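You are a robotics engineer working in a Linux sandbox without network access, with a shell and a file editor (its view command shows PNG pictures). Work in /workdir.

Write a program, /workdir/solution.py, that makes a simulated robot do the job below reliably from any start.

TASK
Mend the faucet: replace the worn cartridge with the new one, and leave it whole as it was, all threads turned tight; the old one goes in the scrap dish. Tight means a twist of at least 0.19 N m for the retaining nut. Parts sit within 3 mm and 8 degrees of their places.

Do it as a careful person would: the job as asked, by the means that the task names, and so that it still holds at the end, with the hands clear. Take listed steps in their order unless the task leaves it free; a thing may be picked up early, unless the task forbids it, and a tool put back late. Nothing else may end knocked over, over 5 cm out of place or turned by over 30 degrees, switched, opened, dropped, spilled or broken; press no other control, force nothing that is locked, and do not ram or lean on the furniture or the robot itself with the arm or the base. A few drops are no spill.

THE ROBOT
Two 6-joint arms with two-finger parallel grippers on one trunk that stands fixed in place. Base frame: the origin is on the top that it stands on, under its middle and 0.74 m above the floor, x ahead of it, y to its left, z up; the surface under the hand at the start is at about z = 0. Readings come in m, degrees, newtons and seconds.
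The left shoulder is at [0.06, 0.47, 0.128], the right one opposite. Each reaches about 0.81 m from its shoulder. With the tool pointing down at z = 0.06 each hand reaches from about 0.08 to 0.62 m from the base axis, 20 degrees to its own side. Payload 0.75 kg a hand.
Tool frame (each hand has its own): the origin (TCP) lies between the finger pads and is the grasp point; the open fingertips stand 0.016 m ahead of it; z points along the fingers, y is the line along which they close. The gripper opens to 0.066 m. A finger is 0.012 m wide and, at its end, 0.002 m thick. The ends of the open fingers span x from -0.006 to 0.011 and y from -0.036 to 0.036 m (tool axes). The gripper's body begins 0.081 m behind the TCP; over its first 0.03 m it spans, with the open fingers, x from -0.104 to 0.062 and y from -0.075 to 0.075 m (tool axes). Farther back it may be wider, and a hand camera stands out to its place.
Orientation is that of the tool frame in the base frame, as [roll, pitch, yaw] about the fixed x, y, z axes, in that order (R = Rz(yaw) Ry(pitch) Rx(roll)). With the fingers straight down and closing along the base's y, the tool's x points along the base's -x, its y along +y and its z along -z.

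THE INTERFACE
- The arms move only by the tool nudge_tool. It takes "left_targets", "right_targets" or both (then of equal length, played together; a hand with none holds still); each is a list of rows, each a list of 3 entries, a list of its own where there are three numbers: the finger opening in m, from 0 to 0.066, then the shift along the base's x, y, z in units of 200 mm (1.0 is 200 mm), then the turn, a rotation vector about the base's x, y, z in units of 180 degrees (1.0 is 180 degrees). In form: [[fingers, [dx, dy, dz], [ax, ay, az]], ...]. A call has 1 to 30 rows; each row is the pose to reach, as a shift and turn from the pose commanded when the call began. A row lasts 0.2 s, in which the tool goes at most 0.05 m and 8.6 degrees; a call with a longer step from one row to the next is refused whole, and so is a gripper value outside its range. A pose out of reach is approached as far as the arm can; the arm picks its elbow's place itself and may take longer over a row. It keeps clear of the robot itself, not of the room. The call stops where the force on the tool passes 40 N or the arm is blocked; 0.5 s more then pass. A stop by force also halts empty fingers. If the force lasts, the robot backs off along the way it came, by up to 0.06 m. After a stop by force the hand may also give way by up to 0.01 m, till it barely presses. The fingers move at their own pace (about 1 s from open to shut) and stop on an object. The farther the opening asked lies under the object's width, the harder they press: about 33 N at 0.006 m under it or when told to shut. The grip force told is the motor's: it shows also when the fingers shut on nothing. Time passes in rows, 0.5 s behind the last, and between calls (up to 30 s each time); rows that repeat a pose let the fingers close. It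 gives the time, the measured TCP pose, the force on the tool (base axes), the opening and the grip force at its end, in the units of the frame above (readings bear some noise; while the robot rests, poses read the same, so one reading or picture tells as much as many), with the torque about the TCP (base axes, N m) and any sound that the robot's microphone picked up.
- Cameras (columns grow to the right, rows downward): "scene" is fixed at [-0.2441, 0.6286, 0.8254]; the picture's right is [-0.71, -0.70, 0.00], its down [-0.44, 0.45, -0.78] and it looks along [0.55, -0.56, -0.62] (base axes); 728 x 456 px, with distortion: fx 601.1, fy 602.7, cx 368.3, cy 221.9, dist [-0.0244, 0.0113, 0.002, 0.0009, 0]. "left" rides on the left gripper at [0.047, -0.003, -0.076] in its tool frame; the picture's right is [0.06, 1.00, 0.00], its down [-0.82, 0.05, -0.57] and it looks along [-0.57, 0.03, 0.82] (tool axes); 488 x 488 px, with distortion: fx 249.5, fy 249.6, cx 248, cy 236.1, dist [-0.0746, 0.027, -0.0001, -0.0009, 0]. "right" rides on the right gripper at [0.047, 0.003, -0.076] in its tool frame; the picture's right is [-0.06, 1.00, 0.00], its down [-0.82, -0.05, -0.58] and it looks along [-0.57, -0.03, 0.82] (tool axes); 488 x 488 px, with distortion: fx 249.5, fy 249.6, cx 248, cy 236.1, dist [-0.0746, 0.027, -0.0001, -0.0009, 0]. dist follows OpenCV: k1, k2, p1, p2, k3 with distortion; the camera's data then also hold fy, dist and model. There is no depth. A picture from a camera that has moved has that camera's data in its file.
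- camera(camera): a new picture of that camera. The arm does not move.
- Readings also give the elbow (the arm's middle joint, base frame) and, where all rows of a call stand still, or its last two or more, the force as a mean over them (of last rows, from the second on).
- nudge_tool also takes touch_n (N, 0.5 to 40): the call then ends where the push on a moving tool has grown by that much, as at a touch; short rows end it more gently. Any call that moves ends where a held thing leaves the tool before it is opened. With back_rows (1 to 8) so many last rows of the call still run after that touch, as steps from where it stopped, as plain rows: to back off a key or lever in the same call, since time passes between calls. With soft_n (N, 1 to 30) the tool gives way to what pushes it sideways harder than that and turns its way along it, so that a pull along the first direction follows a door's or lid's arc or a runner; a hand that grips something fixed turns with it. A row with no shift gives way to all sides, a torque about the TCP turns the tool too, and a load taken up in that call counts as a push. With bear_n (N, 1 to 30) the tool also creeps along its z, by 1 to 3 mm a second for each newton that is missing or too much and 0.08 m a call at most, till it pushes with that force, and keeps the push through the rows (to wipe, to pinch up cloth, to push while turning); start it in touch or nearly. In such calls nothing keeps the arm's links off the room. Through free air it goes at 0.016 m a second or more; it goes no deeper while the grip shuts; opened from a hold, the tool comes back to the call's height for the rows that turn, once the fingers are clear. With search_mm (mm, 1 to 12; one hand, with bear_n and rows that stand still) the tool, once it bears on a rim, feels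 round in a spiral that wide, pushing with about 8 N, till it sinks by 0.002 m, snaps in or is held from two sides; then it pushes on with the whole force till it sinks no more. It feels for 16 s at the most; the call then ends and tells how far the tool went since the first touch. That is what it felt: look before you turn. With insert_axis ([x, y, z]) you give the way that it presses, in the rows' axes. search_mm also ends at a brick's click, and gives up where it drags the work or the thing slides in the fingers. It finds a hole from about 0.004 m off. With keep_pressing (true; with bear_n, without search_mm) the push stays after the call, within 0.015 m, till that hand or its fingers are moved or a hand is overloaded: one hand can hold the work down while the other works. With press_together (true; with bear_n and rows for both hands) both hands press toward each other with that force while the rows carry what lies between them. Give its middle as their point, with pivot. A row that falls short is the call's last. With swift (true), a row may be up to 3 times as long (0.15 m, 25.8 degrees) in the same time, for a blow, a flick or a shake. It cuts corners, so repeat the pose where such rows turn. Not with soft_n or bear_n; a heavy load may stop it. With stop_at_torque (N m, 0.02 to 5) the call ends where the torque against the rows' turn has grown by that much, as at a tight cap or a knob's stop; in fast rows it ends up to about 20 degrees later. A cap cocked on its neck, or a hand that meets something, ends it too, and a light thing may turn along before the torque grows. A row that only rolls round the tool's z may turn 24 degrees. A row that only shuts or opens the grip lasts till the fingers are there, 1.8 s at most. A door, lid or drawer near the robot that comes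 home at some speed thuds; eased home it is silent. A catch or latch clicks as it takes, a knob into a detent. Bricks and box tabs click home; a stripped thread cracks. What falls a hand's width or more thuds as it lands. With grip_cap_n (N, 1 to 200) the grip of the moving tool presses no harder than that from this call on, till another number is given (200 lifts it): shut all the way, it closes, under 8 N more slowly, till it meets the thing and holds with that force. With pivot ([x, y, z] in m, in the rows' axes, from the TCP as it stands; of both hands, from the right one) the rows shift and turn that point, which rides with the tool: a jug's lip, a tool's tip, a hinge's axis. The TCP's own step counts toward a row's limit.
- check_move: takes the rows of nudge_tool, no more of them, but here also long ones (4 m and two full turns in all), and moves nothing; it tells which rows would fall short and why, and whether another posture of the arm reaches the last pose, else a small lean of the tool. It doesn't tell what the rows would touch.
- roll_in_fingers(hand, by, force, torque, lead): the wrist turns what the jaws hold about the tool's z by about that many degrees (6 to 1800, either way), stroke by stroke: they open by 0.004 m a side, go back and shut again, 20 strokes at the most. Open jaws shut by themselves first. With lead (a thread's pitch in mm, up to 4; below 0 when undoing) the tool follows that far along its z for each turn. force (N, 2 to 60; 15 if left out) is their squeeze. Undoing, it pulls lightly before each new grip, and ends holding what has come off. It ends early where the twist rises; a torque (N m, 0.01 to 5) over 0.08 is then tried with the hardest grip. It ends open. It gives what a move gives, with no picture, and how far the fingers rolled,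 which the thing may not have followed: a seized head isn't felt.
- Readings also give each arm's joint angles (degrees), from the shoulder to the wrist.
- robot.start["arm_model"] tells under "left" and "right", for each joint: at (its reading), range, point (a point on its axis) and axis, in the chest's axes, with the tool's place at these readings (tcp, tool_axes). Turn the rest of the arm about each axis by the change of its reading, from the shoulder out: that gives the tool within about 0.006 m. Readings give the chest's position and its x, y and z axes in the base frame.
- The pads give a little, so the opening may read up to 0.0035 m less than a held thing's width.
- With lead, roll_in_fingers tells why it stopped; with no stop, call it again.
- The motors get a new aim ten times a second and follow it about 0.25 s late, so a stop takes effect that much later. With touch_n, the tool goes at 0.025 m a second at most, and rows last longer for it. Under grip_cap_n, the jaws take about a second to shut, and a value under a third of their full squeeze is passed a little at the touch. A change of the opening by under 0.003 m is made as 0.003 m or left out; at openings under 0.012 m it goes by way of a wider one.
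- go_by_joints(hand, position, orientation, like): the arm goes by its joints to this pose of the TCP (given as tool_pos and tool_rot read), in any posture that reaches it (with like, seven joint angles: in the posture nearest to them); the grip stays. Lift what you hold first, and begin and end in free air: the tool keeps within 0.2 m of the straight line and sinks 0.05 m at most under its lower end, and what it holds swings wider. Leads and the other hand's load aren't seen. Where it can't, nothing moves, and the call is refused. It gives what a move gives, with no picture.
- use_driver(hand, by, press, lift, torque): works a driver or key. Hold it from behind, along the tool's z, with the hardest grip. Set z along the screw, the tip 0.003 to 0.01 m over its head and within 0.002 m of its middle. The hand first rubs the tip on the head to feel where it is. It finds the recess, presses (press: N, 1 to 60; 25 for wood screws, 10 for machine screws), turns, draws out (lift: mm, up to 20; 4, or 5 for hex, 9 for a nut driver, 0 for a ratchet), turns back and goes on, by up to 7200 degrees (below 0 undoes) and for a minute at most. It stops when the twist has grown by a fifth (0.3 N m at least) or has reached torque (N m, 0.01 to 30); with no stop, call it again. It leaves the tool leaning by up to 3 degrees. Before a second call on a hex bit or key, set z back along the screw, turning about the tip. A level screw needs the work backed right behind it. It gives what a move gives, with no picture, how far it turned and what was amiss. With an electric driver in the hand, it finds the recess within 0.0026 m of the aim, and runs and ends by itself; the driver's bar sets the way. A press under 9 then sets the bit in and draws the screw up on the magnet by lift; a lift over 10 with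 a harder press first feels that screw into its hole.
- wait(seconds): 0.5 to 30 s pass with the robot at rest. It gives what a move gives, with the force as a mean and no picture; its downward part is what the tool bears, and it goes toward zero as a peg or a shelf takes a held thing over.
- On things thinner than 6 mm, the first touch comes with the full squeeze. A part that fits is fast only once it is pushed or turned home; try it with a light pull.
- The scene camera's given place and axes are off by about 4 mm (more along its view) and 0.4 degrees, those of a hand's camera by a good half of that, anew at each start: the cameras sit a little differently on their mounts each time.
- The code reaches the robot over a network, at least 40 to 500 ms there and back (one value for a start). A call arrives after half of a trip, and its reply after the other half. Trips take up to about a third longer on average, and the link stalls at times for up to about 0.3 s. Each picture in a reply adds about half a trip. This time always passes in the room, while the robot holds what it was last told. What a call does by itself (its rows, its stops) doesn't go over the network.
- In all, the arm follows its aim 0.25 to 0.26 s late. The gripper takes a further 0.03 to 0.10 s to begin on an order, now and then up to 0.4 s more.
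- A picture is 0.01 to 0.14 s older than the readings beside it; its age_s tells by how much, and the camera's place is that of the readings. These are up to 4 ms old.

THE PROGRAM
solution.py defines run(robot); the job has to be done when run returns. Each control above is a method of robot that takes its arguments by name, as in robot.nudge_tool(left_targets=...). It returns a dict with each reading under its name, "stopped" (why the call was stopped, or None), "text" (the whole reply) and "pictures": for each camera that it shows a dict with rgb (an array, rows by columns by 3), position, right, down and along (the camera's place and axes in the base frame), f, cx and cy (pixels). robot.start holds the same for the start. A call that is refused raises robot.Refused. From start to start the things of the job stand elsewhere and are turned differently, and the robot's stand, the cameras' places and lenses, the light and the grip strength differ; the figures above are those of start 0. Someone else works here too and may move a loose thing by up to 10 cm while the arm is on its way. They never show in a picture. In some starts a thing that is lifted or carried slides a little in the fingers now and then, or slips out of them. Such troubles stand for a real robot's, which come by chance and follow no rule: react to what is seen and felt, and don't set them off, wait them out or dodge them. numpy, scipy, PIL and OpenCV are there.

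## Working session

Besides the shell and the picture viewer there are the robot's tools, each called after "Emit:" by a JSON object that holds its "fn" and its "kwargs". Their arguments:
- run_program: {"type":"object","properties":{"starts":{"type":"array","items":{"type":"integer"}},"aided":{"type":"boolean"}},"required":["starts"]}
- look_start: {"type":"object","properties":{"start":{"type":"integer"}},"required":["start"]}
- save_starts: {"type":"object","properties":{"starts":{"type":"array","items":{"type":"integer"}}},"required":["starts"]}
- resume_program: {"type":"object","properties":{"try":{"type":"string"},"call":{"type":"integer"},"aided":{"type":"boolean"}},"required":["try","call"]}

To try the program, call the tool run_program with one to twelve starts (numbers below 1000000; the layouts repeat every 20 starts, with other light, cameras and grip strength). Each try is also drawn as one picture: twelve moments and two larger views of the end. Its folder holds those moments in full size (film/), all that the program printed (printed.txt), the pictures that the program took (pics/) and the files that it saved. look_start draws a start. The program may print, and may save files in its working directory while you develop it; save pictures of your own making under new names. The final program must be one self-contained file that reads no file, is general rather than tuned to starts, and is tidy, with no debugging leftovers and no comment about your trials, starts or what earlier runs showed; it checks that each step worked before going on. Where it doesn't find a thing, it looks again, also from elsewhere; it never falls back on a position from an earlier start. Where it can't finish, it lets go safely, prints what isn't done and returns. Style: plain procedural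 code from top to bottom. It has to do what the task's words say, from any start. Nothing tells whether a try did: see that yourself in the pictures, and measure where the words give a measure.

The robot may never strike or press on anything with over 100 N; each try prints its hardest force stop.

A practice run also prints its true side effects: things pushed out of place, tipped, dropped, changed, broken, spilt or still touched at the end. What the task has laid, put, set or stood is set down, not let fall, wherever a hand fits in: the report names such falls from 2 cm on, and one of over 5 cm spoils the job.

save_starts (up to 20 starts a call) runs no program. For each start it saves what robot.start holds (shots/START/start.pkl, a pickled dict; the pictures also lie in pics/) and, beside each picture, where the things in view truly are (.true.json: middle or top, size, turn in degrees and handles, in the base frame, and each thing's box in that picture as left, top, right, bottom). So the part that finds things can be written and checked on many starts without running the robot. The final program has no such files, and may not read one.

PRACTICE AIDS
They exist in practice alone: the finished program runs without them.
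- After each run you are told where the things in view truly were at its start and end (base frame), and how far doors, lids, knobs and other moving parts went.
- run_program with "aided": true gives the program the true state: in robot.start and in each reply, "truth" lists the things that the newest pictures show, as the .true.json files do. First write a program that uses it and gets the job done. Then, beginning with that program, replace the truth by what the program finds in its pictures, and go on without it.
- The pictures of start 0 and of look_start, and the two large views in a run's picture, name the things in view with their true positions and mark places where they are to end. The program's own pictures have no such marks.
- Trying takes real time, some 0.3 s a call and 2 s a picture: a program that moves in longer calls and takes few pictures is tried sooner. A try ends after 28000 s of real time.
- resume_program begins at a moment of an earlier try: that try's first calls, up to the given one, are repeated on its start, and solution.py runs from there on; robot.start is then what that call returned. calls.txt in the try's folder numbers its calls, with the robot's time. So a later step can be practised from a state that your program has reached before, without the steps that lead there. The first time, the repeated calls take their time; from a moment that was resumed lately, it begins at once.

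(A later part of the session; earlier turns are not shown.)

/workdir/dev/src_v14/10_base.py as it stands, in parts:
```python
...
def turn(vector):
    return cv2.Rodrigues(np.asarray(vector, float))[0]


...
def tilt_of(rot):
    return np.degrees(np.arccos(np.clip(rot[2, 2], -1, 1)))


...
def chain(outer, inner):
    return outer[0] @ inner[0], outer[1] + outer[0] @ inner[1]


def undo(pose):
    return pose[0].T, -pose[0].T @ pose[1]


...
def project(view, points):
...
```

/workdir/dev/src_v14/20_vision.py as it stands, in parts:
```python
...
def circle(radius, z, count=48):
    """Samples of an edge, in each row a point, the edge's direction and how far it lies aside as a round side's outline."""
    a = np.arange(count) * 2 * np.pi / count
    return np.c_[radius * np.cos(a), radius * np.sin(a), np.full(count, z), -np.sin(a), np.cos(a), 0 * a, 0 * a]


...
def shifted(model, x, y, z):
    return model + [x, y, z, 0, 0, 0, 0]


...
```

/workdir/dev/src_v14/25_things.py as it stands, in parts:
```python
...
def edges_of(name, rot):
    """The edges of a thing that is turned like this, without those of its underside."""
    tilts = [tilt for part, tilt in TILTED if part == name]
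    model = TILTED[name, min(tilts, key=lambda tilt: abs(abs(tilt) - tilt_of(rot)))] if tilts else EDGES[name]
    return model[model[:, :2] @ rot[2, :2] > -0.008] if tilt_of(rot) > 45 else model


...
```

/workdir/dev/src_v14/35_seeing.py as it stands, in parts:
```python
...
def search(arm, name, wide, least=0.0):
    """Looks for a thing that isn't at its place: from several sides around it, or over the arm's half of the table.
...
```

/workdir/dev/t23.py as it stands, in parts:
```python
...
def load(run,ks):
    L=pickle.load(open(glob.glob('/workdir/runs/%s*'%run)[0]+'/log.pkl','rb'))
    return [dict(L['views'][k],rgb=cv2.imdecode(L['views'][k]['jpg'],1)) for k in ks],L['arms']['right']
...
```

```bash
cd /workdir; grep -h BIAS runs/085_*/log.txt; grep -v "fit#\|scan#" runs/085_start217/log.txt | grep "ENTRY\|lower(\|settle\|!!\|SLID\|STOP\|SHORT" | awk '$1>235' | cut -c1-260 | head -70
```

```text
   0  BIAS [1.7 0.6 0. ]
   0  BIAS [-1.   1.5  0. ]
   0  BIAS [ 1.2 -1.4  0. ]
   0  BIAS [-1.5 -0.9  0. ]
   0  BIAS [-0.6  1.7  0. ]
   0  BIAS [-1.2 -1.3  0. ]
 245    settle([206.7  19.3 217. ] y-83.2 t[-0.1  0.1], 0.0005) ->  [206.9  18.9 217.3] y-83.4 t[0.2 0. ] F[2.2 9.1 0.9] Mz 0.01 w 7.1
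 246      ENTRY cartridge v52 true off [-3.7  0.7] est [ 0.5 -0.5] inhand [ 3.2  0.5 87.5] dyaw 0.0 tilt 0 z 141.0 est 133.2
 249    lower([206.7  19.3 189. ] y-83.2 t[-0.1  0.1], 0.005) -> 0.01585 [205.6  18.  204.9] y-83.1 t[0.1 0.7] F[ 5.2 16.4  9.9] Mz 0.12 w 7.1
 249    !! The cartridge catches on the way to its seat.
 260    settle([206.   21.7 216.3] y-83.2 t[-0.1  0.1], 0.0005) ->  [206.7  21.5 221.1] y-83.6 t[0.5 0.5] F[-1.  -8.1 -4.8] Mz 0.02 w 7.1
 261      ENTRY cartridge v54 true off [-5.8  1.4] est [-1.3 -1.4] inhand [ 4.6  0.3 86.8] dyaw -1.0 tilt 1 z 145.0 est 137.8
 265    lower([206.   21.7 188.3] y-83.2 t[-0.1  0.1], 0.005) -> 0.0168 [205.8  22.9 205.1] y-83.2 t[0.4 1.6] F[2.2 9.5 7.3] Mz 0.00 w 7.1
 265    !! The cartridge catches on the way to its seat.
 275    settle([207.8  19.7 214.6] y-83.3 t[-0.1  0.1], 0.0005) ->  [208.1  20.6 213.7] y-83.3 t[-0.1  0.3] F[ 0.7  2.5 -1.6] Mz 0.02 w 7.1
 276      ENTRY cartridge v56 true off [-4.7  0.5] est [-1.2 -1.5] inhand [ 3.6  0.6 85.1] dyaw 0.0 tilt 0 z 138.0 est 132.1
 279    lower([207.8  19.7 186.6] y-83.3 t[-0.1  0.1], 0.005) -> 0.01812 [207.5  19.  204.7] y-83.3 t[0.2 1.3] F[ 5.5 13.4 10. ] Mz 0.04 w 7.1
 279    !! The cartridge catches on the way to its seat.
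 290    settle([206.7  19.  215.1] y-83.3 t[-0.1  0.1], 0.0005) ->  [206.6  19.3 214.3] y-83.1 t[-0.3  0.3] F[0.7 3.1 0.3] Mz -0.06 w 7.1
 291      ENTRY cartridge v58 true off [-3.9  1.6] est [0.5 0.3] inhand [ 4.1  0.6 85.5] dyaw 0.0 tilt 0 z 138.0 est 132.2
 294    lower([206.7  19.  187.1] y-83.3 t[-0.1  0.1], 0.005) -> 0.01769 [207.1  18.6 204.8] y-83.3 t[0.2 1. ] F[3.1 8.6 9.6] Mz 0.07 w 7.1
 294    !! The cartridge catches on the way to its seat.
 304    settle([205.3  19.  215.3] y-83.1 t[-0.1  0.1], 0.0005) ->  [205.   19.1 213.8] y-83.1 t[-0.4 -0. ] F[-0.7 -3.3 -3. ] Mz -0.02 w 7.1
 305      ENTRY cartridge v60 true off [-4.1  3.6] est [0. 2.] inhand [ 3.1  0.3 85.8] dyaw 0.0 tilt 1 z 138.0 est 131.5
 308    lower([205.3  19.  187.3] y-83.1 t[-0.1  0.1], 0.005) -> 0.01759 [205.2  19.  204.9] y-83.0 t[0.3 1.5] F[ 3.8 14.7 11.5] Mz -0.06 w 7.1
 308    !! The cartridge catches on the way to its seat.
 309  !! Mishap: the cartridge doesn't go onto its seat.
 317     lower([ 241.2 -219.6   76.1] y-125.7 t[0.  0.1], 0.003) -> 0.0004869 [ 242.3 -217.6   76.5] y-126.1 t[0.1 0.5] F[ 1.4  0.5 14.9] Mz 0.06 w 7.1
 327    settle([ 241.1 -218.4   77.4] y-128.9 t[0. 0.]) ->  [ 240.6 -218.1   76. ] y-129.1 t[-0.2 -0.1] F[ 0.7  3.4 -3. ] Mz -0.07 w 40.1
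 337    settle([206.5  19.2 216.1] y-83.4 t[-0.   0.3], 0.0005) ->  [206.5  19.  215.2] y-83.3 t[-0.2 -0. ] F[ 3.1 12.   2.7] Mz -0.01 w 7.1
 338      ENTRY cartridge v66 true off [-3.9  1.6] est [0.6 0.3] inhand [ 3.3  0.2 86.6] dyaw -1.0 tilt 0 z 139.0 est 132.1
 341    lower([206.5  19.2 188.1] y-83.4 t[-0.   0.3], 0.005) -> 0.01689 [206.8  19.7 205. ] y-83.4 t[0.4 1.7] F[ 4.  10.6  9.5] Mz 0.03 w 7.1
 341    !! The cartridge catches on the way to its seat.
 350    settle([207.   20.5 218.4] y-83.3 t[-0.   0.3], 0.0005) ->  [206.6  20.5 219. ] y-83.2 t[-0.   0.1] F[-0.8 -5.5 -5.3] Mz 0.00 w 7.1
 351      ENTRY cartridge v68 true off [-4.9  1.5] est [-1.   0.4] inhand [ 3.7  1.  88.9] dyaw 0.0 tilt 0 z 143.0 est 133.6
 354    lower([207.   20.5 190.4] y-83.3 t[-0.   0.3], 0.005) -> 0.01464 [207.1  21.9 205. ] y-83.3 t[0.3 1. ] F[ 5.1 17.2  9.3] Mz -0.03 w 7.1
 354    !! The cartridge catches on the way to its seat.
 364    settle([207.6  18.9 216.4] y-83.7 t[-0.   0.3], 0.0005) ->  [207.9  19.5 214.6] y-83.5 t[-0.2  0.3] F[ 0.5  0.3 -3.3] Mz -0.01 w 7.1
 365      ENTRY cartridge v70 true off [-3.7  0.6] est [-0.6 -1.2] inhand [ 3.   0.5 86.8] dyaw -1.0 tilt 0 z 138.0 est 131.2
 368    lower([207.6  18.9 188.4] y-83.7 t[-0.   0.3], 0.005) -> 0.01657 [207.5  18.6 204.9] y-83.7 t[0.1 1.3] F[ 5.  13.  11.4] Mz 0.08 w 7.1
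 368    !! The cartridge catches on the way to its seat.
 378    settle([207.   18.1 215.5] y-83.3 t[-0.   0.3], 0.0005) ->  [206.3  16.2 215.8] y-83.2 t[ 0.  -0.4] F[-0.2 -2.2 -3.7] Mz -0.04 w 7.1
 379      ENTRY cartridge v72 true off [-0.9  2. ] est [4.  0.9] inhand [ 3.5  0.7 86. ] dyaw 0.0 tilt 1 z 140.0 est 133.3
 382    lower([207.   18.1 187.5] y-83.3 t[-0.   0.3], 0.005) -> 0.0174 [207.4  19.3 204.9] y-83.3 t[0.4 2. ] F[ 4.6 15.8 10. ] Mz -0.03 w 7.1
 382    !! The cartridge catches on the way to its seat.
 393    settle([205.4  19.7 215.1] y-82.9 t[-0.   0.3], 0.0005) ->  [204.6  19.7 214. ] y-82.8 t[-0.4  0.2] F[-1.1 -6.2 -4.1] Mz -0.03 w 7.1
 394      ENTRY cartridge v74 true off [-5.1  3.5] est [0.  2.6] inhand [ 4.1  0.8 85.6] dyaw 0.0 tilt 1 z 138.0 est 131.9
 397    lower([205.4  19.7 187.1] y-82.9 t[-0.   0.3], 0.005) -> 0.01778 [206.1  19.1 204.9] y-83.0 t[0.5 1.5] F[1.1 4.9 7.1] Mz 0.02 w 7.1
 397    !! The cartridge catches on the way to its seat.
 398  !! Mishap: the cartridge doesn't go onto its seat.
 406     lower([ 241.  -220.1   75.8] y-125.7 t[0.2 0.3], 0.003) -> 0.0006296 [ 241.1 -220.    76.4] y-125.9 t[0.5 0.5] F[ 0.4  0.9 17.7] Mz -0.01 w 7.1
 415    settle([ 240.2 -220.9   77.5] y-125.8 t[0. 0.]) ->  [ 239.8 -220.9   76.6] y-125.7 t[0. 0.] F[ 1.4  1.2 -0.2] Mz 0.11 w 40.1
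 428    settle([208.1  14.9 203.6] y-83.0 t[ 0.1 -0. ], 0.0005) ->  [207.4  14.  204.8] y-82.9 t[-0.2 -0. ] F[ 0.7  1.2 -0.1] Mz 0.06 w 7.1
 429      ENTRY cartridge v80 true off [-0.9  2. ] est [0.7 1.3] inhand [-1.4  1.6 74.1] dyaw 0.0 tilt 0 z 129.0 est 134.1
 434    lower([208.1  14.9 175.6] y-83.0 t[ 0.1 -0. ], 0.005) -> 0.005062 [208.2  13.4 180.7] y-83.2 t[0.6 1.1] F[ 2.9  6.2 16.6] Mz -0.02 w 7.1
 444    settle([ 119.8 -241.2   15.6] y-104.9 t[0. 0.]) ->  [ 120.1 -240.9   15.4] y-105.3 t[0.2 0.1] F[0.2 3.2 8.6] Mz -0.05 w 60.1
 454    settle([207.4  16.3 183.2] y-83.2 t[0.1 0.1], 0.0005) ->  [207.3  16.2 184. ] y-83.1 t[0.  0.3] F[-3.2 -9.8 -5.9] Mz -0.04 w 37.8
 455      ENTRY ring v86 true off [-2.9  1.8] est [0.  0.2] inhand [-0.4  0.6 17.7] dyaw 0.0 tilt 0 z 169.0 est 169.8
 460    lower([207.4  16.3 159.2] y-83.2 t[0.1 0.1], 0.005) -> 0.000484 [208.   15.7 159.7] y-83.2 t[0.4 0.6] F[1.6 0.2 8. ] Mz 0.08 w 37.8
 472    settle([ 299.8 -159.8   20.9] y-19.1 t[0. 0.]) ->  [ 300.2 -160.2   21.9] y-18.4 t[ 0.5 -0.2] F[ 1.4 -0.2 -0.4] Mz -0.02 w 65.9
 486    settle([207.9  16.3 181.2] y-82.6 t[ 0.2 -0.5], 0.0005) ->  [208.1  16.8 181. ] y-82.7 t[-0.1 -0.5] F[-3.8 -9.9 -7. ] Mz -0.03 w 50.4
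 487      ENTRY nut v92 true off [-1.8  0.9] est [-0.5 -0.1] inhand [-0.4  1.1 27.1] dyaw 48.0 tilt 0 z 159.0 est 157.4
 492    lower([207.9  16.3 151.2] y-82.6 t[ 0.2 -0.5], 0.005) -> 0.004088 [209.2  18.2 155.3] y-82.7 t[0.8 0.7] F[ 3.1  9.3 11.5] Mz 0.00 w 50.4
 492    !! The nut catches on the way to its seat.
 497        H retaining nut below TCP 4.4 tilt 3 z 0.207 w 50.4 SLID
 500    settle([207.7  16.9 179.1] y-82.2 t[ 0.2 -0.5], 0.0005) ->  [208.2  16.9 179. ] y-82.3 t[ 0.1 -0.6] F[ 3.3  9.3 -0.5] Mz -0.03 w 50.4
 501      ENTRY nut v94 true off [-2.6 -0.3] est [-1.1 -0.5] inhand [-1.5  0.2 25. ] dyaw 49.0 tilt 3 z 156.0 est 157.5
 506    lower([207.7  16.9 149.1] y-82.2 t[ 0.2 -0.5], 0.005) -> 0.006042 [208.8  18.2 155.1] y-82.2 t[0.6 0.8] F[ 3.2  9.5 11.7] Mz 0.12 w 50.4
 506    !! The nut catches on the way to its seat.
 516    settle([209.3  15.8 181.8] y-82.2 t[ 0.2 -0.5], 0.0005) ->  [209.   15.5 181.8] y-82.4 t[-0.3 -0.6] F[ 0.7 -1.7 -3.9] Mz 0.07 w 50.4
 517      ENTRY nut v96 true off [-0.6  0. ] est [ 0.3 -0.7] inhand [-1.9  0.9 27.6] dyaw 49.0 tilt 4 z 158.0 est 157.7
 522    lower([209.3  15.8 151.8] y-82.2 t[ 0.2 -0.5], 0.005) -> 0.003368 [209.6  17.2 155.1] y-82.1 t[0.6 0.7] F[ 3.7 11.2 11.3] Mz 0.09 w 50.4
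 522    !! The nut catches on the way to its seat.
 533    settle([208.1  13.9 179.9] y-82.5 t[ 0.2 -0.5], 0.0005) ->  [208.1  14.2 177.8] y-82.5 t[ 0.1 -0.5] F[ 3.3  6.5 -2.8] Mz 0.02 w 50.4
 534      ENTRY nut v98 true off [0.2 1.1] est [ 0.9 -0. ] inhand [-2.1  0.5 25.7] dyaw 49.0 tilt 4 z 154.0 est 155.5
 539        H retaining nut below TCP 4.6 tilt 0 z 0.128 w 50.2 SLID
```

```bash
cd /workdir; cat dev/dbg.py; cat dev/src/20_vision.py; awk '$1>=228 && $1<=246' runs/085_start217/log.txt | cut -c1-220;  awk '$1>=415 && $1<=429' runs/085_start217/log.txt | cut -c1-220
```

```text
import sys,glob,pickle,numpy as np
G={}
for f in sorted(glob.glob('/workdir/dev/src/*.py')): exec(compile(open(f).read(),f,'exec'),G)
globals().update({k:v for k,v in G.items() if k[0]!='_'})
np.set_printoptions(precision=1,suppress=True,linewidth=200)
def state(run,n):
    L=pickle.load(open(glob.glob('/workdir/runs/%s*'%run)[0]+'/log.pkl','rb')); A=pickle.loads(L['states'][n])
    for h,a in A.items(): a['reply']={h+'_width':a['opening']}
    return A['right'],A['left'],L


# ---------------------------------------------------------------- finding things by their edges

def circle(radius, z, count=48):
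    """Samples of an edge, in each row a point, the edge's direction and how far it lies aside as a round side's outline."""
    a = np.arange(count) * 2 * np.pi / count
    return np.c_[radius * np.cos(a), radius * np.sin(a), np.full(count, z), -np.sin(a), np.cos(a), 0 * a, 0 * a]


def stroke(start, end, count=6, aside=0.0):
    way = np.subtract(end, start)
    return np.c_[start + np.outer((np.arange(count) + 0.5) / count, way), np.tile([*way / np.linalg.norm(way), aside], (count, 1))]


def outline(radius, foot, top, count):
    return np.vstack([stroke([0, 0, foot], [0, 0, top], count, side * radius) for side in (1, -1)])


def rectangle(x, y, z, count=6):
    corners = np.array([[x, y, z], [-x, y, z], [-x, -y, z], [x, -y, z]])
    return np.vstack([stroke(corners[i - 1], corners[i], count) for i in range(4)])


def shifted(model, x, y, z):
    return model + [x, y, z, 0, 0, 0, 0]


def edges(view, blur):
    """Edge strength against its surroundings, as a vector of twice the edge's angle."""
    if blur not in view["edges"]:
        image = cv2.GaussianBlur(np.sqrt(view["rgb"].astype(np.float32) + 6), (0, 0), blur)
        gx, gy = cv2.Sobel(image, -1, 1, 0), cv2.Sobel(image, -1, 0, 1)
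        twice = np.dstack([(gy * gy - gx * gx).sum(2), -2 * (gx * gy).sum(2)])
        strength = np.sqrt(np.linalg.norm(twice, axis=2)) + 1e-6
        view["edges"][blur] = twice * (view["mask"] / strength / (cv2.GaussianBlur(strength, (0, 0), 2 * blur + 1) + 1.0 / blur))[..., None]
    return view["edges"][blur]


def agreement(views, model, rots, places, blur):
    """How well the model's edges lie on the pictures' edges, for many poses at once."""
    middles = model[:, :3] @ np.swapaxes(rots, -1, -2) + places[:, None]
    points, ways, total = middles, model[:, 3:6] @ np.swapaxes(rots, -1, -2), 0
    for view in views:
        if model[:, 6].any():
            aside = np.cross(ways, middles - view["pos"])
            points = middles + aside * model[:, 6:] / np.linalg.norm(aside, axis=2, keepdims=True)
        pixels = project(view, points)
        dx, dy = np.moveaxis(project(view, points + 0.0005 * ways) - pixels, -1, 0)
        seen = cv2.remap(edges(view, blur), pixels.astype(np.float32), None, cv2.INTER_LINEAR)
        total = total + ((seen[..., 0] * (dx * dx - dy * dy) + seen[..., 1] * 2 * dx * dy) / (dx * dx + dy * dy + 1e-9)).mean(1)
    return total / len(views)


def showing(views, model, pose):
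    """How well the whole model shows at a pose: a few strong edges don't make up for missing ones."""
    pieces = [agreement(views, piece, pose[0], pose[1][None], 0.7)[0] for piece in np.array_split(model, len(model) // 8)]
    return np.exp(np.log(np.maximum(pieces, 0) + 0.1).mean()) - 0.1


def fit(views, model, pose, spread, axes=np.eye(3)):
    """The best pose near the given one, and its score. spread: the likely shift along and turn about the axes."""
    rng = np.random.default_rng(0)
    mean, shape = np.zeros(6), np.eye(6)
    for blur in (2.0, 2.0, 1.2, 1.2, 0.7, 0.7, 0.7, 0.7):
        draws = mean + rng.normal(size=(300, 6)) @ shape
        steps = draws * spread
        rots = Rotation.from_rotvec(steps[:, 3:] @ axes.T).as_matrix() @ pose[0]
        places = pose[1] + steps[:, :3] @ axes.T
        scores = agreement(views, model, rots, places, blur)
        best = np.argsort(0.004 * (draws ** 2 * (np.array(spread) > 0)).sum(1) - scores)[:20]
        mean, shape = draws[best].mean(0), 1.2 * np.linalg.cholesky(np.cov(draws[best].T) + 1e-4 * np.eye(6)).T
    return (rots[best[0]], places[best[0]]), scores[best[0]]


def grid(middle, half, step):
    across = np.arange(-half, half + step / 2, step)
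    return np.array([[x, y, 0] for x in across for y in across]) + middle


def scan(views, model, places, step, yaws, tilted=np.eye(3), loose=False):
    """The best pose so tilted among these places and yaws, and its score; if loose, any height and tilt near them."""
    rots = [yawed(yaw) @ tilted for yaw in yaws]
    scores = np.array([np.concatenate([agreement(views, model, rot, some, 400 * step)
                                       for some in np.array_split(places, len(places) // 1000 + 1)]) for rot in rots])
    spreads = [[step / 2, step / 2, step * free, 0.1 * free, 0.1 * free, np.radians(np.ptp(yaws[:2])) / 2] for free in range(1 + loose)]
    pivot, found = (np.eye(3), model[:, :3].mean(0) * loose), []
    for _ in range(4):
        i, j = np.unravel_index(scores.argmax(), scores.shape)
        for spread in spreads:
            pose, score = fit(views, shifted(model, *-pivot[1]), chain((rots[i], places[j]), pivot), spread)
            found.append((chain(pose, undo(pivot)), score))
        scores[max(i - 1, 0):i + 2, np.linalg.norm(places - places[j], axis=1) < 2.5 * step] = -1
    return max(found, key=lambda pair: pair[1])
 228    travel([335.  -74.5 119.1] y-32.1 t[0. 0.]) ->  [335.  -73.7 121.6] y-31.9 t[0.  0.5] F[-0.4  2.2  3.3] Mz -0.09 w 40.1
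 229      fit#76 v[48] 128 0.96 [334.2 -75.   -2.9] y-29.7 t[0. 0.] d [-0.8 -0.6  0. ] 2.3
 229      SIGHT cartridge  1 True 0.96
 232      fit#77 v[48, 49] 128 0.84 [334.2 -75.1  -3.4] y-32.7 t[0. 0.] d [-0.  -0.  -0.5] -2.9
 232      SIGHT cartridge  2 True 0.84
 233    settle([334.2 -75.1  76.6] y-32.7 t[0. 0.]) ->  [334.4 -74.9  77.2] y-32.8 t[-0.1  0. ] F[3.8 4.9 1.1] Mz 0.08 w 40.1
 234    fingers(0) -> 0.0071 [334.  -75.1  76.3] y-32.8 t[-0.1  0. ] F[4.5 3.9 3.1] Mz 0.01 w 7.1
 235      fit#78 v[50] 128 0.51 [334.  -75.7  -3.4] y-32.8 t[0. 0.] d [-0.3 -0.7  0. ] 0.0
 236        H new cartridge below TCP 33.9 tilt 0 z 0.025 w 7.1 
 236    lift_clear() ->  [333.2 -76.  100.9] y-32.9 t[-0.6 -0.5] F[-0.4 -0.2 -5.9] Mz -0.03 w 7.1
 236   mount() right
 238    travel([202.7  55.4 227.2] y-83.1 t[2.2 8.4]) ->  [202.8  56.5 229.1] y-83.0 t[2.2 8.2] F[ -4.6 -17.2  -8.8] Mz 0.08 w 7.1
 239      fit#79 v[51] 48 0.64 [208.8   9.1  -3.5] y-83.2 t[0. 0.] d [ 1.  -4.7  0. ] 0.1
 239      fit#80 v[51] 96 1.08 [207.5  14.7  -3.5] y-83.2 t[0. 0.] d [-0.2  0.9  0. ] 0.0
 239      SIGHT faucet [] 1 True 1.08
 239      fit#81 v[51] 103 0.36 [203.4  62.8 224.8] y-69.6 t[  5.7 -55.6] d [0.4 5.4 1.6] 0.6
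 239      fit#82 v[51] 105 0.33 [201.   60.  225.1] y-74.4 t[  5.2 -53.9] d [-2.   2.6  1.9] 1.3
 239      fit#83 v[51] 120 0.48 [202.5  55.4 216.3] y-81.7 t[  0.4 -27.3] d [-0.6 -2.  -6.9] -0.4
 239      fit#84 v[51] 120 0.67 [203.8  54.2 215.4] y-82.8 t[ -1.8 -11.1] d [ 0.7 -3.2 -7.7] -0.5
 239      fit#85 v[51] 120 0.61 [203.7  55.9 215. ] y-83.0 t[-2.2 -8.1] d [ 0.6 -1.5 -8.1] -0.0
 239      fit#86 v[51] 120 0.47 [202.5  59.4 223.1] y-83.2 t[-2.7 -3.9] d [-0.5  2.   0. ] 0.7
 239      fit#87 v[51] 120 0.38 [201.8  55.5 218.9] y-85.2 t[-6.  28.2] d [-1.3 -1.9 -4.2] -0.4
 239      fit#88 v[51] 120 0.39 [201.5  55.6 219.1] y-85.4 t[-6.2 30. ] d [-1.5 -1.8 -4. ] 0.3
 239      fit#89 v[51] 105 0.39 [203.8  60.2 222.9] y-86.1 t[-6.7 36.7] d [ 0.8  2.8 -0.2] 0.8
 245    settle([206.7  19.3 217. ] y-83.2 t[-0.1  0.1], 0.0005) ->  [206.9  18.9 217.3] y-83.4 t[0.2 0. ] F[2.2 9.1 0.9] Mz 0.01 w 7.1
 246      ENTRY cartridge v52 true off [-3.7  0.7] est [ 0.5 -0.5] inhand [ 3.2  0.5 87.5] dyaw 0.0 tilt 0 z 141.0 est 133.2
 415    settle([ 240.2 -220.9   77.5] y-125.8 t[0. 0.]) ->  [ 239.8 -220.9   76.6] y-125.7 t[0. 0.] F[ 1.4  1.2 -0.2] Mz 0.11 w 40.1
 416    fingers(0) -> 0.0071 [ 239.8 -221.6   76.7] y-126.3 t[ 0.1 -0.1] F[-1.1 -0.5  0. ] Mz -0.04 w 7.1
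 417      fit#212 v[78] 128 0.50 [ 240.6 -220.9   -2.5] y-126.3 t[0. 0.] d [0.4 0.  0. ] -0.0
 418        H new cartridge below TCP 34.7 tilt 0 z 0.029 w 7.1 
 418    lift_clear() ->  [ 239.8 -222.8  105.7] y-126.2 t[ 0.1 -0.4] F[ 0.4 -0.2 -6.4] Mz -0.03 w 7.1
 418   mount() right
 420    travel([201.3  54.8 226.7] y-82.7 t[2.4 8.2]) ->  [198.5  55.3 228.2] y-82.4 t[2.  8.6] F[ -5.  -17.9  -8.8] Mz -0.09 w 7.1
 421      fit#213 v[79] 48 0.68 [208.8  10.2  -3.5] y-83.0 t[0. 0.] d [ 1.6 -4.4  0. ] -0.1
 421      fit#214 v[79] 96 1.02 [207.4  14.6  -3.5] y-83.0 t[0. 0.] d [ 0.2 -0.1  0. ] 0.0
 421      SIGHT faucet [] 1 True 1.02
 421      fit#215 v[79] 103 0.39 [198.3  61.7 222. ] y-69.0 t[  6.4 -55.6] d [-0.4  5.5 -0.3] 0.6
 421      fit#216 v[79] 105 0.39 [198.2  60.  227.7] y-72.3 t[  6.1 -54.7] d [-0.5  3.8  5.4] 1.5
 421      fit#217 v[79] 120 0.40 [200.2  57.7 209.4] y-81.7 t[ -0.4 -19.4] d [  1.4   1.5 -12.9] -0.6
 421      fit#218 v[79] 120 0.66 [198.5  52.7 213.8] y-82.1 t[ -1.1 -14.2] d [-0.2 -3.5 -8.5] -0.4
 421      fit#219 v[79] 120 0.46 [196.9  55.5 227.3] y-82.4 t[-1.9 -8.7] d [-1.8 -0.7  5. ] 0.0
 421      fit#220 v[79] 120 0.66 [198.5  52.9 213.6] y-82.1 t[ -1.2 -13.9] d [-0.2 -3.3 -8.7] 1.5
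 421      fit#221 v[79] 120 0.36 [199.   54.8 221.9] y-84.9 t[-6.4 31.4] d [ 0.2 -1.4 -0.4] -0.5
 421      fit#222 v[79] 120 0.36 [199.   55.  221.6] y-84.9 t[-6.4 31.5] d [ 0.2 -1.2 -0.7] 0.1
 421      fit#223 v[79] 105 0.33 [197.2  59.6 223.2] y-85.8 t[-7.1 39.1] d [-1.5  3.4  0.9] 0.5
 428    settle([208.1  14.9 203.6] y-83.0 t[ 0.1 -0. ], 0.0005) ->  [207.4  14.  204.8] y-82.9 t[-0.2 -0. ] F[ 0.7  1.2 -0.1] Mz 0.06 w 7.1
 429      ENTRY cartridge v80 true off [-0.9  2. ] est [0.7 1.3] inhand [-1.4  1.6 74.1] dyaw 0.0 tilt 0 z 129.0 est 134.1
```

```bash
cd /workdir/dev; cat > t44.py <<'E'
from dbg import *
import cv2
L=pickle.load(open('/workdir/runs/085_start217/log.pkl','rb'))
def view(k):
    v=dict(L['views'][k]); v.update(rgb=cv2.imdecode(v['jpg'],1),edges={},mask=1); return v
ims=[]
for n in (78,85,212,219):
    ks,model,p,r,sp=L['fits'][n]; v=view(ks[0]); im=cv2.resize(v['rgb'][70:270,150:350,::-1],None,fx=3,fy=3,interpolation=cv2.INTER_CUBIC).copy()
    raw=im.copy()
    for pose,c in ((p,(0,255,0)),(r[0],(0,0,255))):
        for x,y in (project(v,model[:,:3]@pose[0].T+pose[1])-[150,70]+0.5)*3: cv2.circle(im,(int(x),int(y)),1,c,-1)
    ims.append(np.vstack([raw,im]))
cv2.imwrite('/workdir/v/a.png',cv2.resize(np.hstack(ims),None,fx=0.75,fy=0.75,interpolation=cv2.INTER_AREA))
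E
python t44.py; cd ..; grep -h "SLID" runs/0[678]*/log.txt | wc -l
```

```text
207
```

View /workdir/v/a.png

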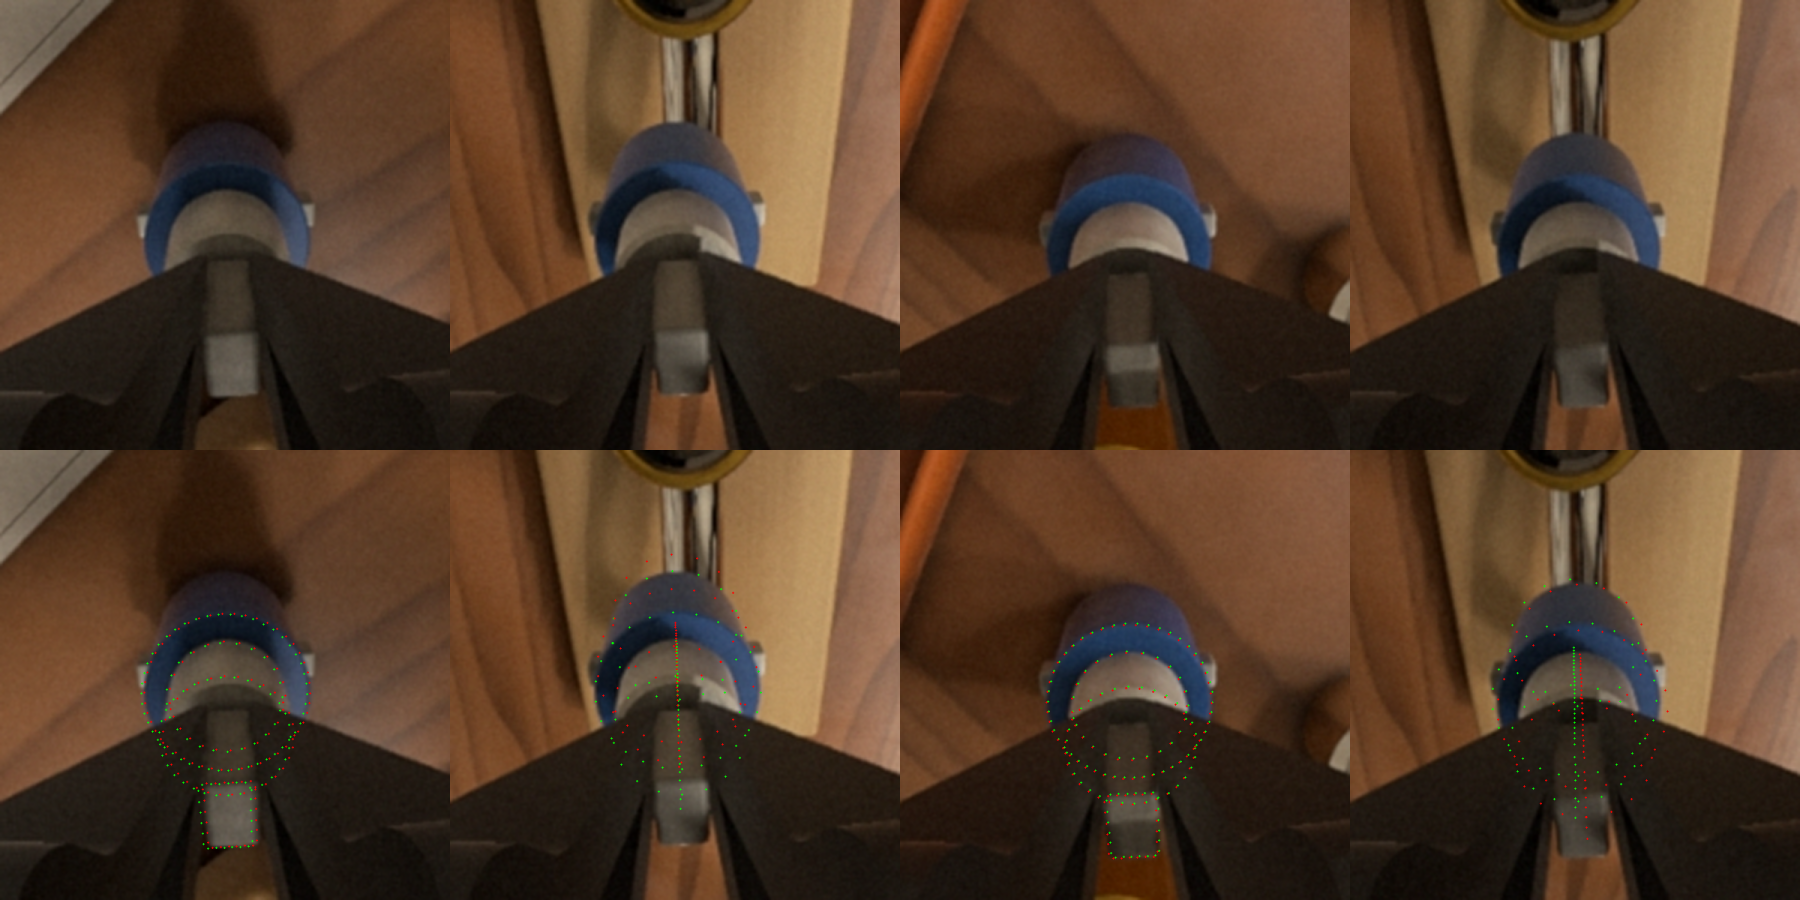

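```bash
cd /workdir/dev; cat > t45.py <<'E'
from dbg import *
import re,os
D=[]
for f in sorted(glob.glob('/workdir/runs/*/log.txt')):
    run=f.split('/')[3]
    if run[:3]<'063' or not os.path.exists(f[:-3]+'pkl'): continue
    txt=open(f).read()
    if 'ENTRY' not in txt: continue
    b=re.search(r'BIAS \[(.*?)\]',txt); bias=np.array(b[1].split(),float) if b else np.zeros(3)
    L=pickle.load(open(f[:-3]+'pkl','rb'))
    for m in re.finditer(r'ENTRY (\w+) v(\d+) true off \[(.*?)\] est \[(.*?)\] inhand \[(.*?)\].* tilt (\S+) z (\S+) est (\S+)',txt):
        k=int(m[2]); v,e=L['views'][k-1],L['views'][k]
        if v['held']!=m[1]: continue
        t,est,ih=[np.array(m[i].split(),float) for i in (3,4,5)]
        est=est+(e['tool'][0].T@bias)[:2]
        true=ih+np.r_[t-est,float(m[8])-float(m[7])]
        first=L['views'][k-2]['inhand'] is None or L['views'][k-2]['held']!=m[1]
        D.append(dict(run=run,name=m[1],v=v,true=true,used=ih,tilt=float(m[6]),first=first))
pickle.dump(D,open('entries.pkl','wb')); print(len(D))
for name in SEATS:
    E=[d for d in D if d['name']==name and d['first']]
    pr=np.array([1000*d['v']['inhand'][1]-d['true'] for d in E]); us=np.array([d['used']-d['true'] for d in E])
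    print(name,len(E),'prior',np.median(pr,0),pr.std(0),'used',np.median(us,0),us.std(0))
    for d,p,u in zip(E,pr,us):
        if max(abs(p-np.median(pr,0)).max(),abs(u-np.median(us,0)).max())>2.4: print('   ',d['run'],'lean %.0f'%(180-tilt_of(d['v']['tool'][0])),'prior',p,'used',u,d['tilt'])
E
python t45.py
```

```text
234
cartridge 46 prior [-0.1 -0.2 -0.2] [0.8 0.8 1.3] used [-0.2 -0.1  1. ] [0.8 0.7 1.8]
    073_start192 lean 1 prior [-1.7  0.9 -2.9] used [-0.4  0.4  0. ] 1.0
    082_start212 lean 2 prior [-1.2  0.9 -6.7] used [-0.5  0.1 -0.1] 1.0
    085_start217 lean 9 prior [-0.1 -0.4 -0.1] used [ 2.6 -0.4  7.8] 0.0
    085_start217 lean 9 prior [ 1.1 -0.3 -0.5] used [ 2.9 -0.5  6.9] 0.0
    085_start217 lean 9 prior [ 0.2 -1.5 -0. ] used [-0.   0.1 -5.1] 0.0
    085_start218 lean 0 prior [-1.5 -0.1 -3.6] used [-0.5  0.1  1.2] 1.0
ring 41 prior [ 0.   0.3 -0.1] [1.  0.7 1.2] used [-0.3  0.   0.1] [0.8 0.7 1.6]
    069_start181 lean 1 prior [-1.3  1.   0.7] used [0.4 1.3 4.9] 0.0
    077_start200 lean 1 prior [ 1.4 -0.4 -5.9] used [ 1.1  0.1 -6.1] 2.0
    085_start221 lean 0 prior [ 0.3  0.5 -0.7] used [1.4 0.8 3.3] 0.0
nut 41 prior [ 0.   0.  -1.1] [1.1 0.8 1.2] used [-0.5 -0.2 -0.7] [0.8 0.7 1. ]
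    063_start177 lean 6 prior [-0.6 -0.5 -5.6] used [-1.4 -0.9 -0.1] 2.0
    071_start184 lean 1 prior [ 1.  -1.3 -2.5] used [ 1.1 -1.2 -3.2] 0.0
    081_start215 lean 0 prior [ 0.  -0.9 -3.7] used [-1.1  0.5 -2.8] 1.0
shroud 42 prior [ 0.3  0.4 -1.1] [0.9 0.9 0.9] used [ 0.   0.2 -1. ] [0.7 0.7 0.8]
    081_start204 lean 1 prior [ 2.4  0.1 -3.7] used [ 1.1 -1.2 -2.5] 1.0
handle 43 prior [ 0.1  0.  -1.4] [0.8 1.  1.2] used [-0.3  0.  -1.5] [0.6 0.8 1. ]
    071_start184 lean 2 prior [ 0.4  0.3 -4.1] used [-0.4 -0.6 -3.3] 1.0
    073_start195 lean 1 prior [ 1.2  1.  -4.2] used [ 0.2  0.  -2.9] 1.0
    081_start215 lean 1 prior [-1.2  0.3 -4.1] used [-0.8  1.  -2.9] 1.0
```

```bash
cd /workdir/dev; cat > t46.py <<'E'
from dbg import *
import cv2
D=[d for d in pickle.load(open('entries.pkl','rb')) if d['name']=='cartridge']
def check(d,choose):
    v=dict(d['v']); v.update(rgb=cv2.imdecode(v['jpg'],1),edges={},mask=1)
    hand,name,found=v['tool'],'cartridge',[]
    rot,pos=chain(hand,v['inhand']); pads=(hand[1]+PADS*hand[0][:,2]-pos)@rot
    for swing in np.radians(np.arange(-60,61,15)):
        swung=turn(hand[0][:,1]*swing)@rot
        spread=[0.002,0.001,0.004,0,0.1*bool(swing),0]
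        pose,score=fit([v],shifted(choose(swung,rot),*-pads),(swung,pos+rot@pads),spread,hand[0])
        found.append((chain(pose,(np.eye(3),-pads)),score-0.35*bool(swing),swing))
    pose,score,swing=max(found,key=lambda p:p[1])
    other=max(s for _,s,w in found if w)
    return 1000*(chain(undo(hand),pose) if score>0.3 else v['inhand'])[1],found[4][1],other
UPR=EDGES['cartridge']
for label,choose in [('now',lambda s,r:edges_of('cartridge',s)),('band',lambda s,r:UPR if tilt_of(s)<20 else edges_of('cartridge',s)),('prior',lambda s,r:edges_of('cartridge',np.eye(3))),
    ('foot',lambda s,r:np.vstack([UPR,circle(0.0175,0)]) if tilt_of(s)<20 else edges_of('cartridge',s))]:
    R=[check(d,choose) for d in D]; e=np.array([r[0]-d['true'] for r,d in zip(R,D)]); s=np.array([r[1:] for r in R])
    print(label,np.median(e,0),e.std(0),abs(e).max(0),'score min %.2f med %.2f  margin min %.2f'%(s[:,0].min(),np.median(s[:,0]),(s[:,0]-s[:,1]).min()))
    print('   217:',[str(x) for x,d in zip(e,D) if '217' in d['run']])
E
python t46.py; grep -n "edges_of" src/*.py
```

```text
now [-0.1 -0.2  1.1] [1.2 0.7 2.8] [3.4 2.  9.4] score min 0.45 med 0.57  margin min 0.11
   217: ['[ 2.6 -0.4  7.8]', '[ 2.9 -2.   7.2]', '[ 1.9 -1.2  5.9]', '[ 2.8 -0.5  5.8]', '[ 2.4 -0.7  6.5]', '[ 2.9 -0.5  6.9]', '[ 2.3 -0.3  9.4]', '[ 1.5 -1.   6.8]', '[ 3.3 -0.2  6.7]', '[ 3.4 -0.1  6.1]', '[-0.   0.1 -5.1]']
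band [-0.2 -0.2  0.8] [0.5 0.7 1.2] [1.3 1.8 7.5] score min 0.31 med 0.54  margin min -0.05
   217: ['[ 0.  -0.3  0.5]', '[ 0.  -1.8  0.2]', '[-0.7 -1.1 -0.1]', '[ 0.1 -0.4  0.1]', '[-0.2 -0.7  1.1]', '[ 0.4 -0.3  0.1]', '[-0.3 -0.3  0.6]', '[-1.2 -0.9  7.5]', '[ 0.6 -0.2  1. ]', '[ 0.7 -0.   0.5]', '[-0.6 -0.4  0.6]']
prior [-0.2 -0.2  0.8] [0.5 0.7 1.6] [ 1.4  1.8 11.2] score min 0.31 med 0.54  margin min 0.11
   217: ['[ 0.  -0.3  0.5]', '[ 0.  -1.8  0.2]', '[-0.7 -1.1 -0.1]', '[ 0.1 -0.4  0.1]', '[-0.2 -0.7  1.1]', '[ 0.4 -0.3  0.1]', '[-0.3 -0.3  0.6]', '[ 1.4 -1.  11.2]', '[ 0.6 -0.2  1. ]', '[ 0.7 -0.   0.5]', '[-0.6 -0.4  0.6]']
foot [-0.4 -0.2  1.1] [0.5 0.7 0.8] [1.4 1.9 3. ] score min 0.43 med 0.50  margin min 0.06
   217: ['[-0.3 -0.3  0.9]', '[-0.1 -1.9  0.3]', '[-0.9 -1.2  0.2]', '[-0.  -0.5  0.2]', '[-0.4 -0.8  1.4]', '[ 0.2 -0.3  0.5]', '[-0.5 -0.4  0.9]', '[-1.4 -0.9  0.9]', '[ 0.5 -0.2  1.2]', '[ 0.5 -0.   0.7]', '[-0.8 -0.4  1. ]']
src/25_things.py:98:def edges_of(name, rot):
src/35_seeing.py:73:            pose = scan(views, edges_of(name, tilted)[::2], feet[misses == count], step, yaws, tilted, tilt in (*LEANING, STEEP))[0]
src/35_seeing.py:75:                found.append((pose, showing(views, edges_of(name, tilted), pose) * (0.9 if tilt in LEANING else 1) * 0.6 ** count))
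src/35_seeing.py:82:    own = model = edges_of(name, pose[0])
src/40_handling.py:81:    seen, score = fit([look(arm)], edges_of(name, pose[0]), pose, spread)
src/40_handling.py:95:        pose, score = fit([view], shifted(edges_of(name, swung), *-pads), (swung, pos + rot @ pads), spread, hand[0])
```

```bash
cd /workdir/dev; python - <<'E'
s=open('t46.py').read()
i=s.index('for label')
s=s[:i]+'''F=np.vstack([UPR,circle(0.0175,0)]); F24=np.vstack([UPR,circle(0.0175,0,32)])
for label,choose in [('foot20',lambda s,r:F if tilt_of(s)<20 else edges_of('cartridge',s)),('foot40',lambda s,r:F if tilt_of(s)<40 else edges_of('cartridge',s)),('footall',lambda s,r:F),('foot32',lambda s,r:F24 if tilt_of(s)<40 else edges_of('cartridge',s))]:
    R=[check(d,choose) for d in D]; e=np.array([r[0]-d['true'] for r,d in zip(R,D)]); s=np.array([r[1:] for r in R])
    print(label,np.median(e,0),e.std(0),abs(e).max(0),'score min %.2f med %.2f'%(s[:,0].min(),np.median(s[:,0])),np.sort(100*(s[:,0]-s[:,1]))[:8])
'''
exec(s)
E
cd ..; grep -h "H new cartridge\|H worn cartridge" runs/0[5678]*/log.txt | awk '{for(i=1;i<=NF;i++) if($i=="tilt" && $(i+1)>6) print}' | head -20; grep -v "fit#\|scan#" runs/085_start218/log.txt | grep -B14 "has swung" | cut -c1-200; grep -v "fit#\|scan#" runs/085_start216/log.txt | grep -B8 "has swung" | cut -c1-200
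```

```text
foot20 [-0.4 -0.2  1.1] [0.5 0.7 0.8] [1.4 1.9 3. ] score min 0.43 med 0.50 [ 5.5  9.7 12.1 13.4 14.2 14.4 14.7 15.5]
foot40 [-0.4 -0.2  1.1] [0.5 0.7 0.8] [1.4 1.9 3. ] score min 0.43 med 0.50 [12.1 25.3 25.9 27.2 27.9 28.8 29.9 30.2]
footall [-0.4 -0.2  1.1] [0.5 0.7 0.8] [1.4 1.9 3. ] score min 0.43 med 0.50 [29.9 30.  30.6 30.7 30.8 31.5 32.1 32.1]
foot32 [-0.4 -0.2  1. ] [0.5 0.7 0.8] [1.3 1.9 3. ] score min 0.44 med 0.51 [14.9 25.4 26.8 27.5 27.5 30.1 30.4 31. ]
 257        H worn cartridge below TCP 73.3 tilt 8 z 0.112 w 0.0 
 259        H worn cartridge below TCP 65.9 tilt 8 z 0.112 w 0.0 SLID
 332        H new cartridge below TCP 52.4 tilt 25 z 0.116 w 0.0 SLID
 334        H new cartridge below TCP 46.5 tilt 25 z 0.116 w 0.0 SLID
 286        H new cartridge below TCP 64.5 tilt 56 z 0.108 w 0.0 SLID
 711        H new cartridge below TCP 20.7 tilt 8 z 0.164 w 22.7 
 380        H chrome shroud below TCP 4.0 tilt 6 z 0.136 w 58.0 SLID
 380    lower([151.7 -99.1 146.9] y-85.1 t[-0.3 -0. ], 0.005) -> 0.0131 [150.3 -97.2 160. ] y-84.9 t[-0.3  0.9] F[-0.3  2.5  8.6] Mz 0.13 w 58.0
 380    !! The shroud catches on the way to its seat.
 381    lift_clear() ->  [149.9 -98.8 229.8] y-85.0 t[-0.5  0.5] F[-0.9 -7.1 -5.2] Mz 0.03 w 58.0
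 382    travel([148.2 -59.3 231.9] y-85.1 t[-0.3 -0. ]) ->  [147.5 -62.  233.8] y-85.0 t[-0.5 -0. ] F[-2.2 -9.8 -5.6] Mz 0.16 w 58.0
 383      SIGHT faucet ['nut'] 1 True 1.07
 385    settle([151.8 -95.  179.3] y-85.3 t[-0.3 -0. ], 0.0005) ->  [151.8 -94.9 179.4] y-85.2 t[-0.2 -0. ] F[-0.4  0.1  2.9] Mz -0.05 w 58.0
 386      ENTRY shroud v72 true off [-1.7 -2.6] est [-1.3 -0. ] inhand [ 1.7  0.1 18.7] dyaw 1.0 tilt 5 z 156.0 est 161.2
 388        H chrome shroud below TCP 4.0 tilt 12 z 0.141 w 58.0 SLID
 389    lower([151.8 -95.  144.3] y-85.3 t[-0.3 -0. ], 0.005) -> 0.02325 [150.5 -94.9 167.5] y-85.2 t[-0.3  0.5] F[-0.8 -2.1 16.7] Mz 0.13 w 58.0
 389    !! The shroud catches on the way to its seat.
 390    lift_clear() ->  [149.9 -95.2 229.6] y-85.1 t[-0.4  0.5] F[-2.5 -8.6 -5.1] Mz -0.06 w 58.0
 391    travel([148.6 -56.3 229.3] y-85.3 t[-0.3 -0. ]) ->  [146.8 -56.4 230.1] y-85.0 t[-0.4  0.1] F[ -2.3 -10.2  -6.2] Mz 0.08 w 58.0
 392      SIGHT faucet ['nut'] 1 True 1.22
 392  !! Mishap: the shroud has swung in the fingers.
 414      SIGHT handle  2 True 0.67
 419    settle([ 155.6 -262.    20.4] y-130.4 t[15.2 11. ]) ->  [ 156.3 -261.3   21.7] y-130.3 t[15.2 11.1] F[ 0.6  0.2 -0.4] Mz 0.18 w 55.2
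 420    fingers(0) -> 0.0276 [ 156.1 -262.6   20.8] y-130.2 t[15.  10.6] F[-1.2  0.3 -0.6] Mz -0.02 w 27.6
 422    lift_clear() ->  [ 155.  -263.7   48.3] y-129.8 t[10.1  0.8] F[-2.3 -5.  -2.1] Mz -0.06 w 27.6
 422   mount() right
 424        H faucet handle below TCP -8.7 tilt 18 z 0.209 w 27.1 
 424    travel([ 165.7 -117.7  233.2] y43.9 t[ 0.8 -0.5]) ->  [ 163.6 -118.6  233.3] y44.3 t[ 0.9 -0.3] F[-2.6 -8.2 -4.6] Mz -0.14 w 27.1
 425      SIGHT faucet ['shroud'] 1 True 0.35
 425  !! Mishap: the handle has swung in the fingers.
```

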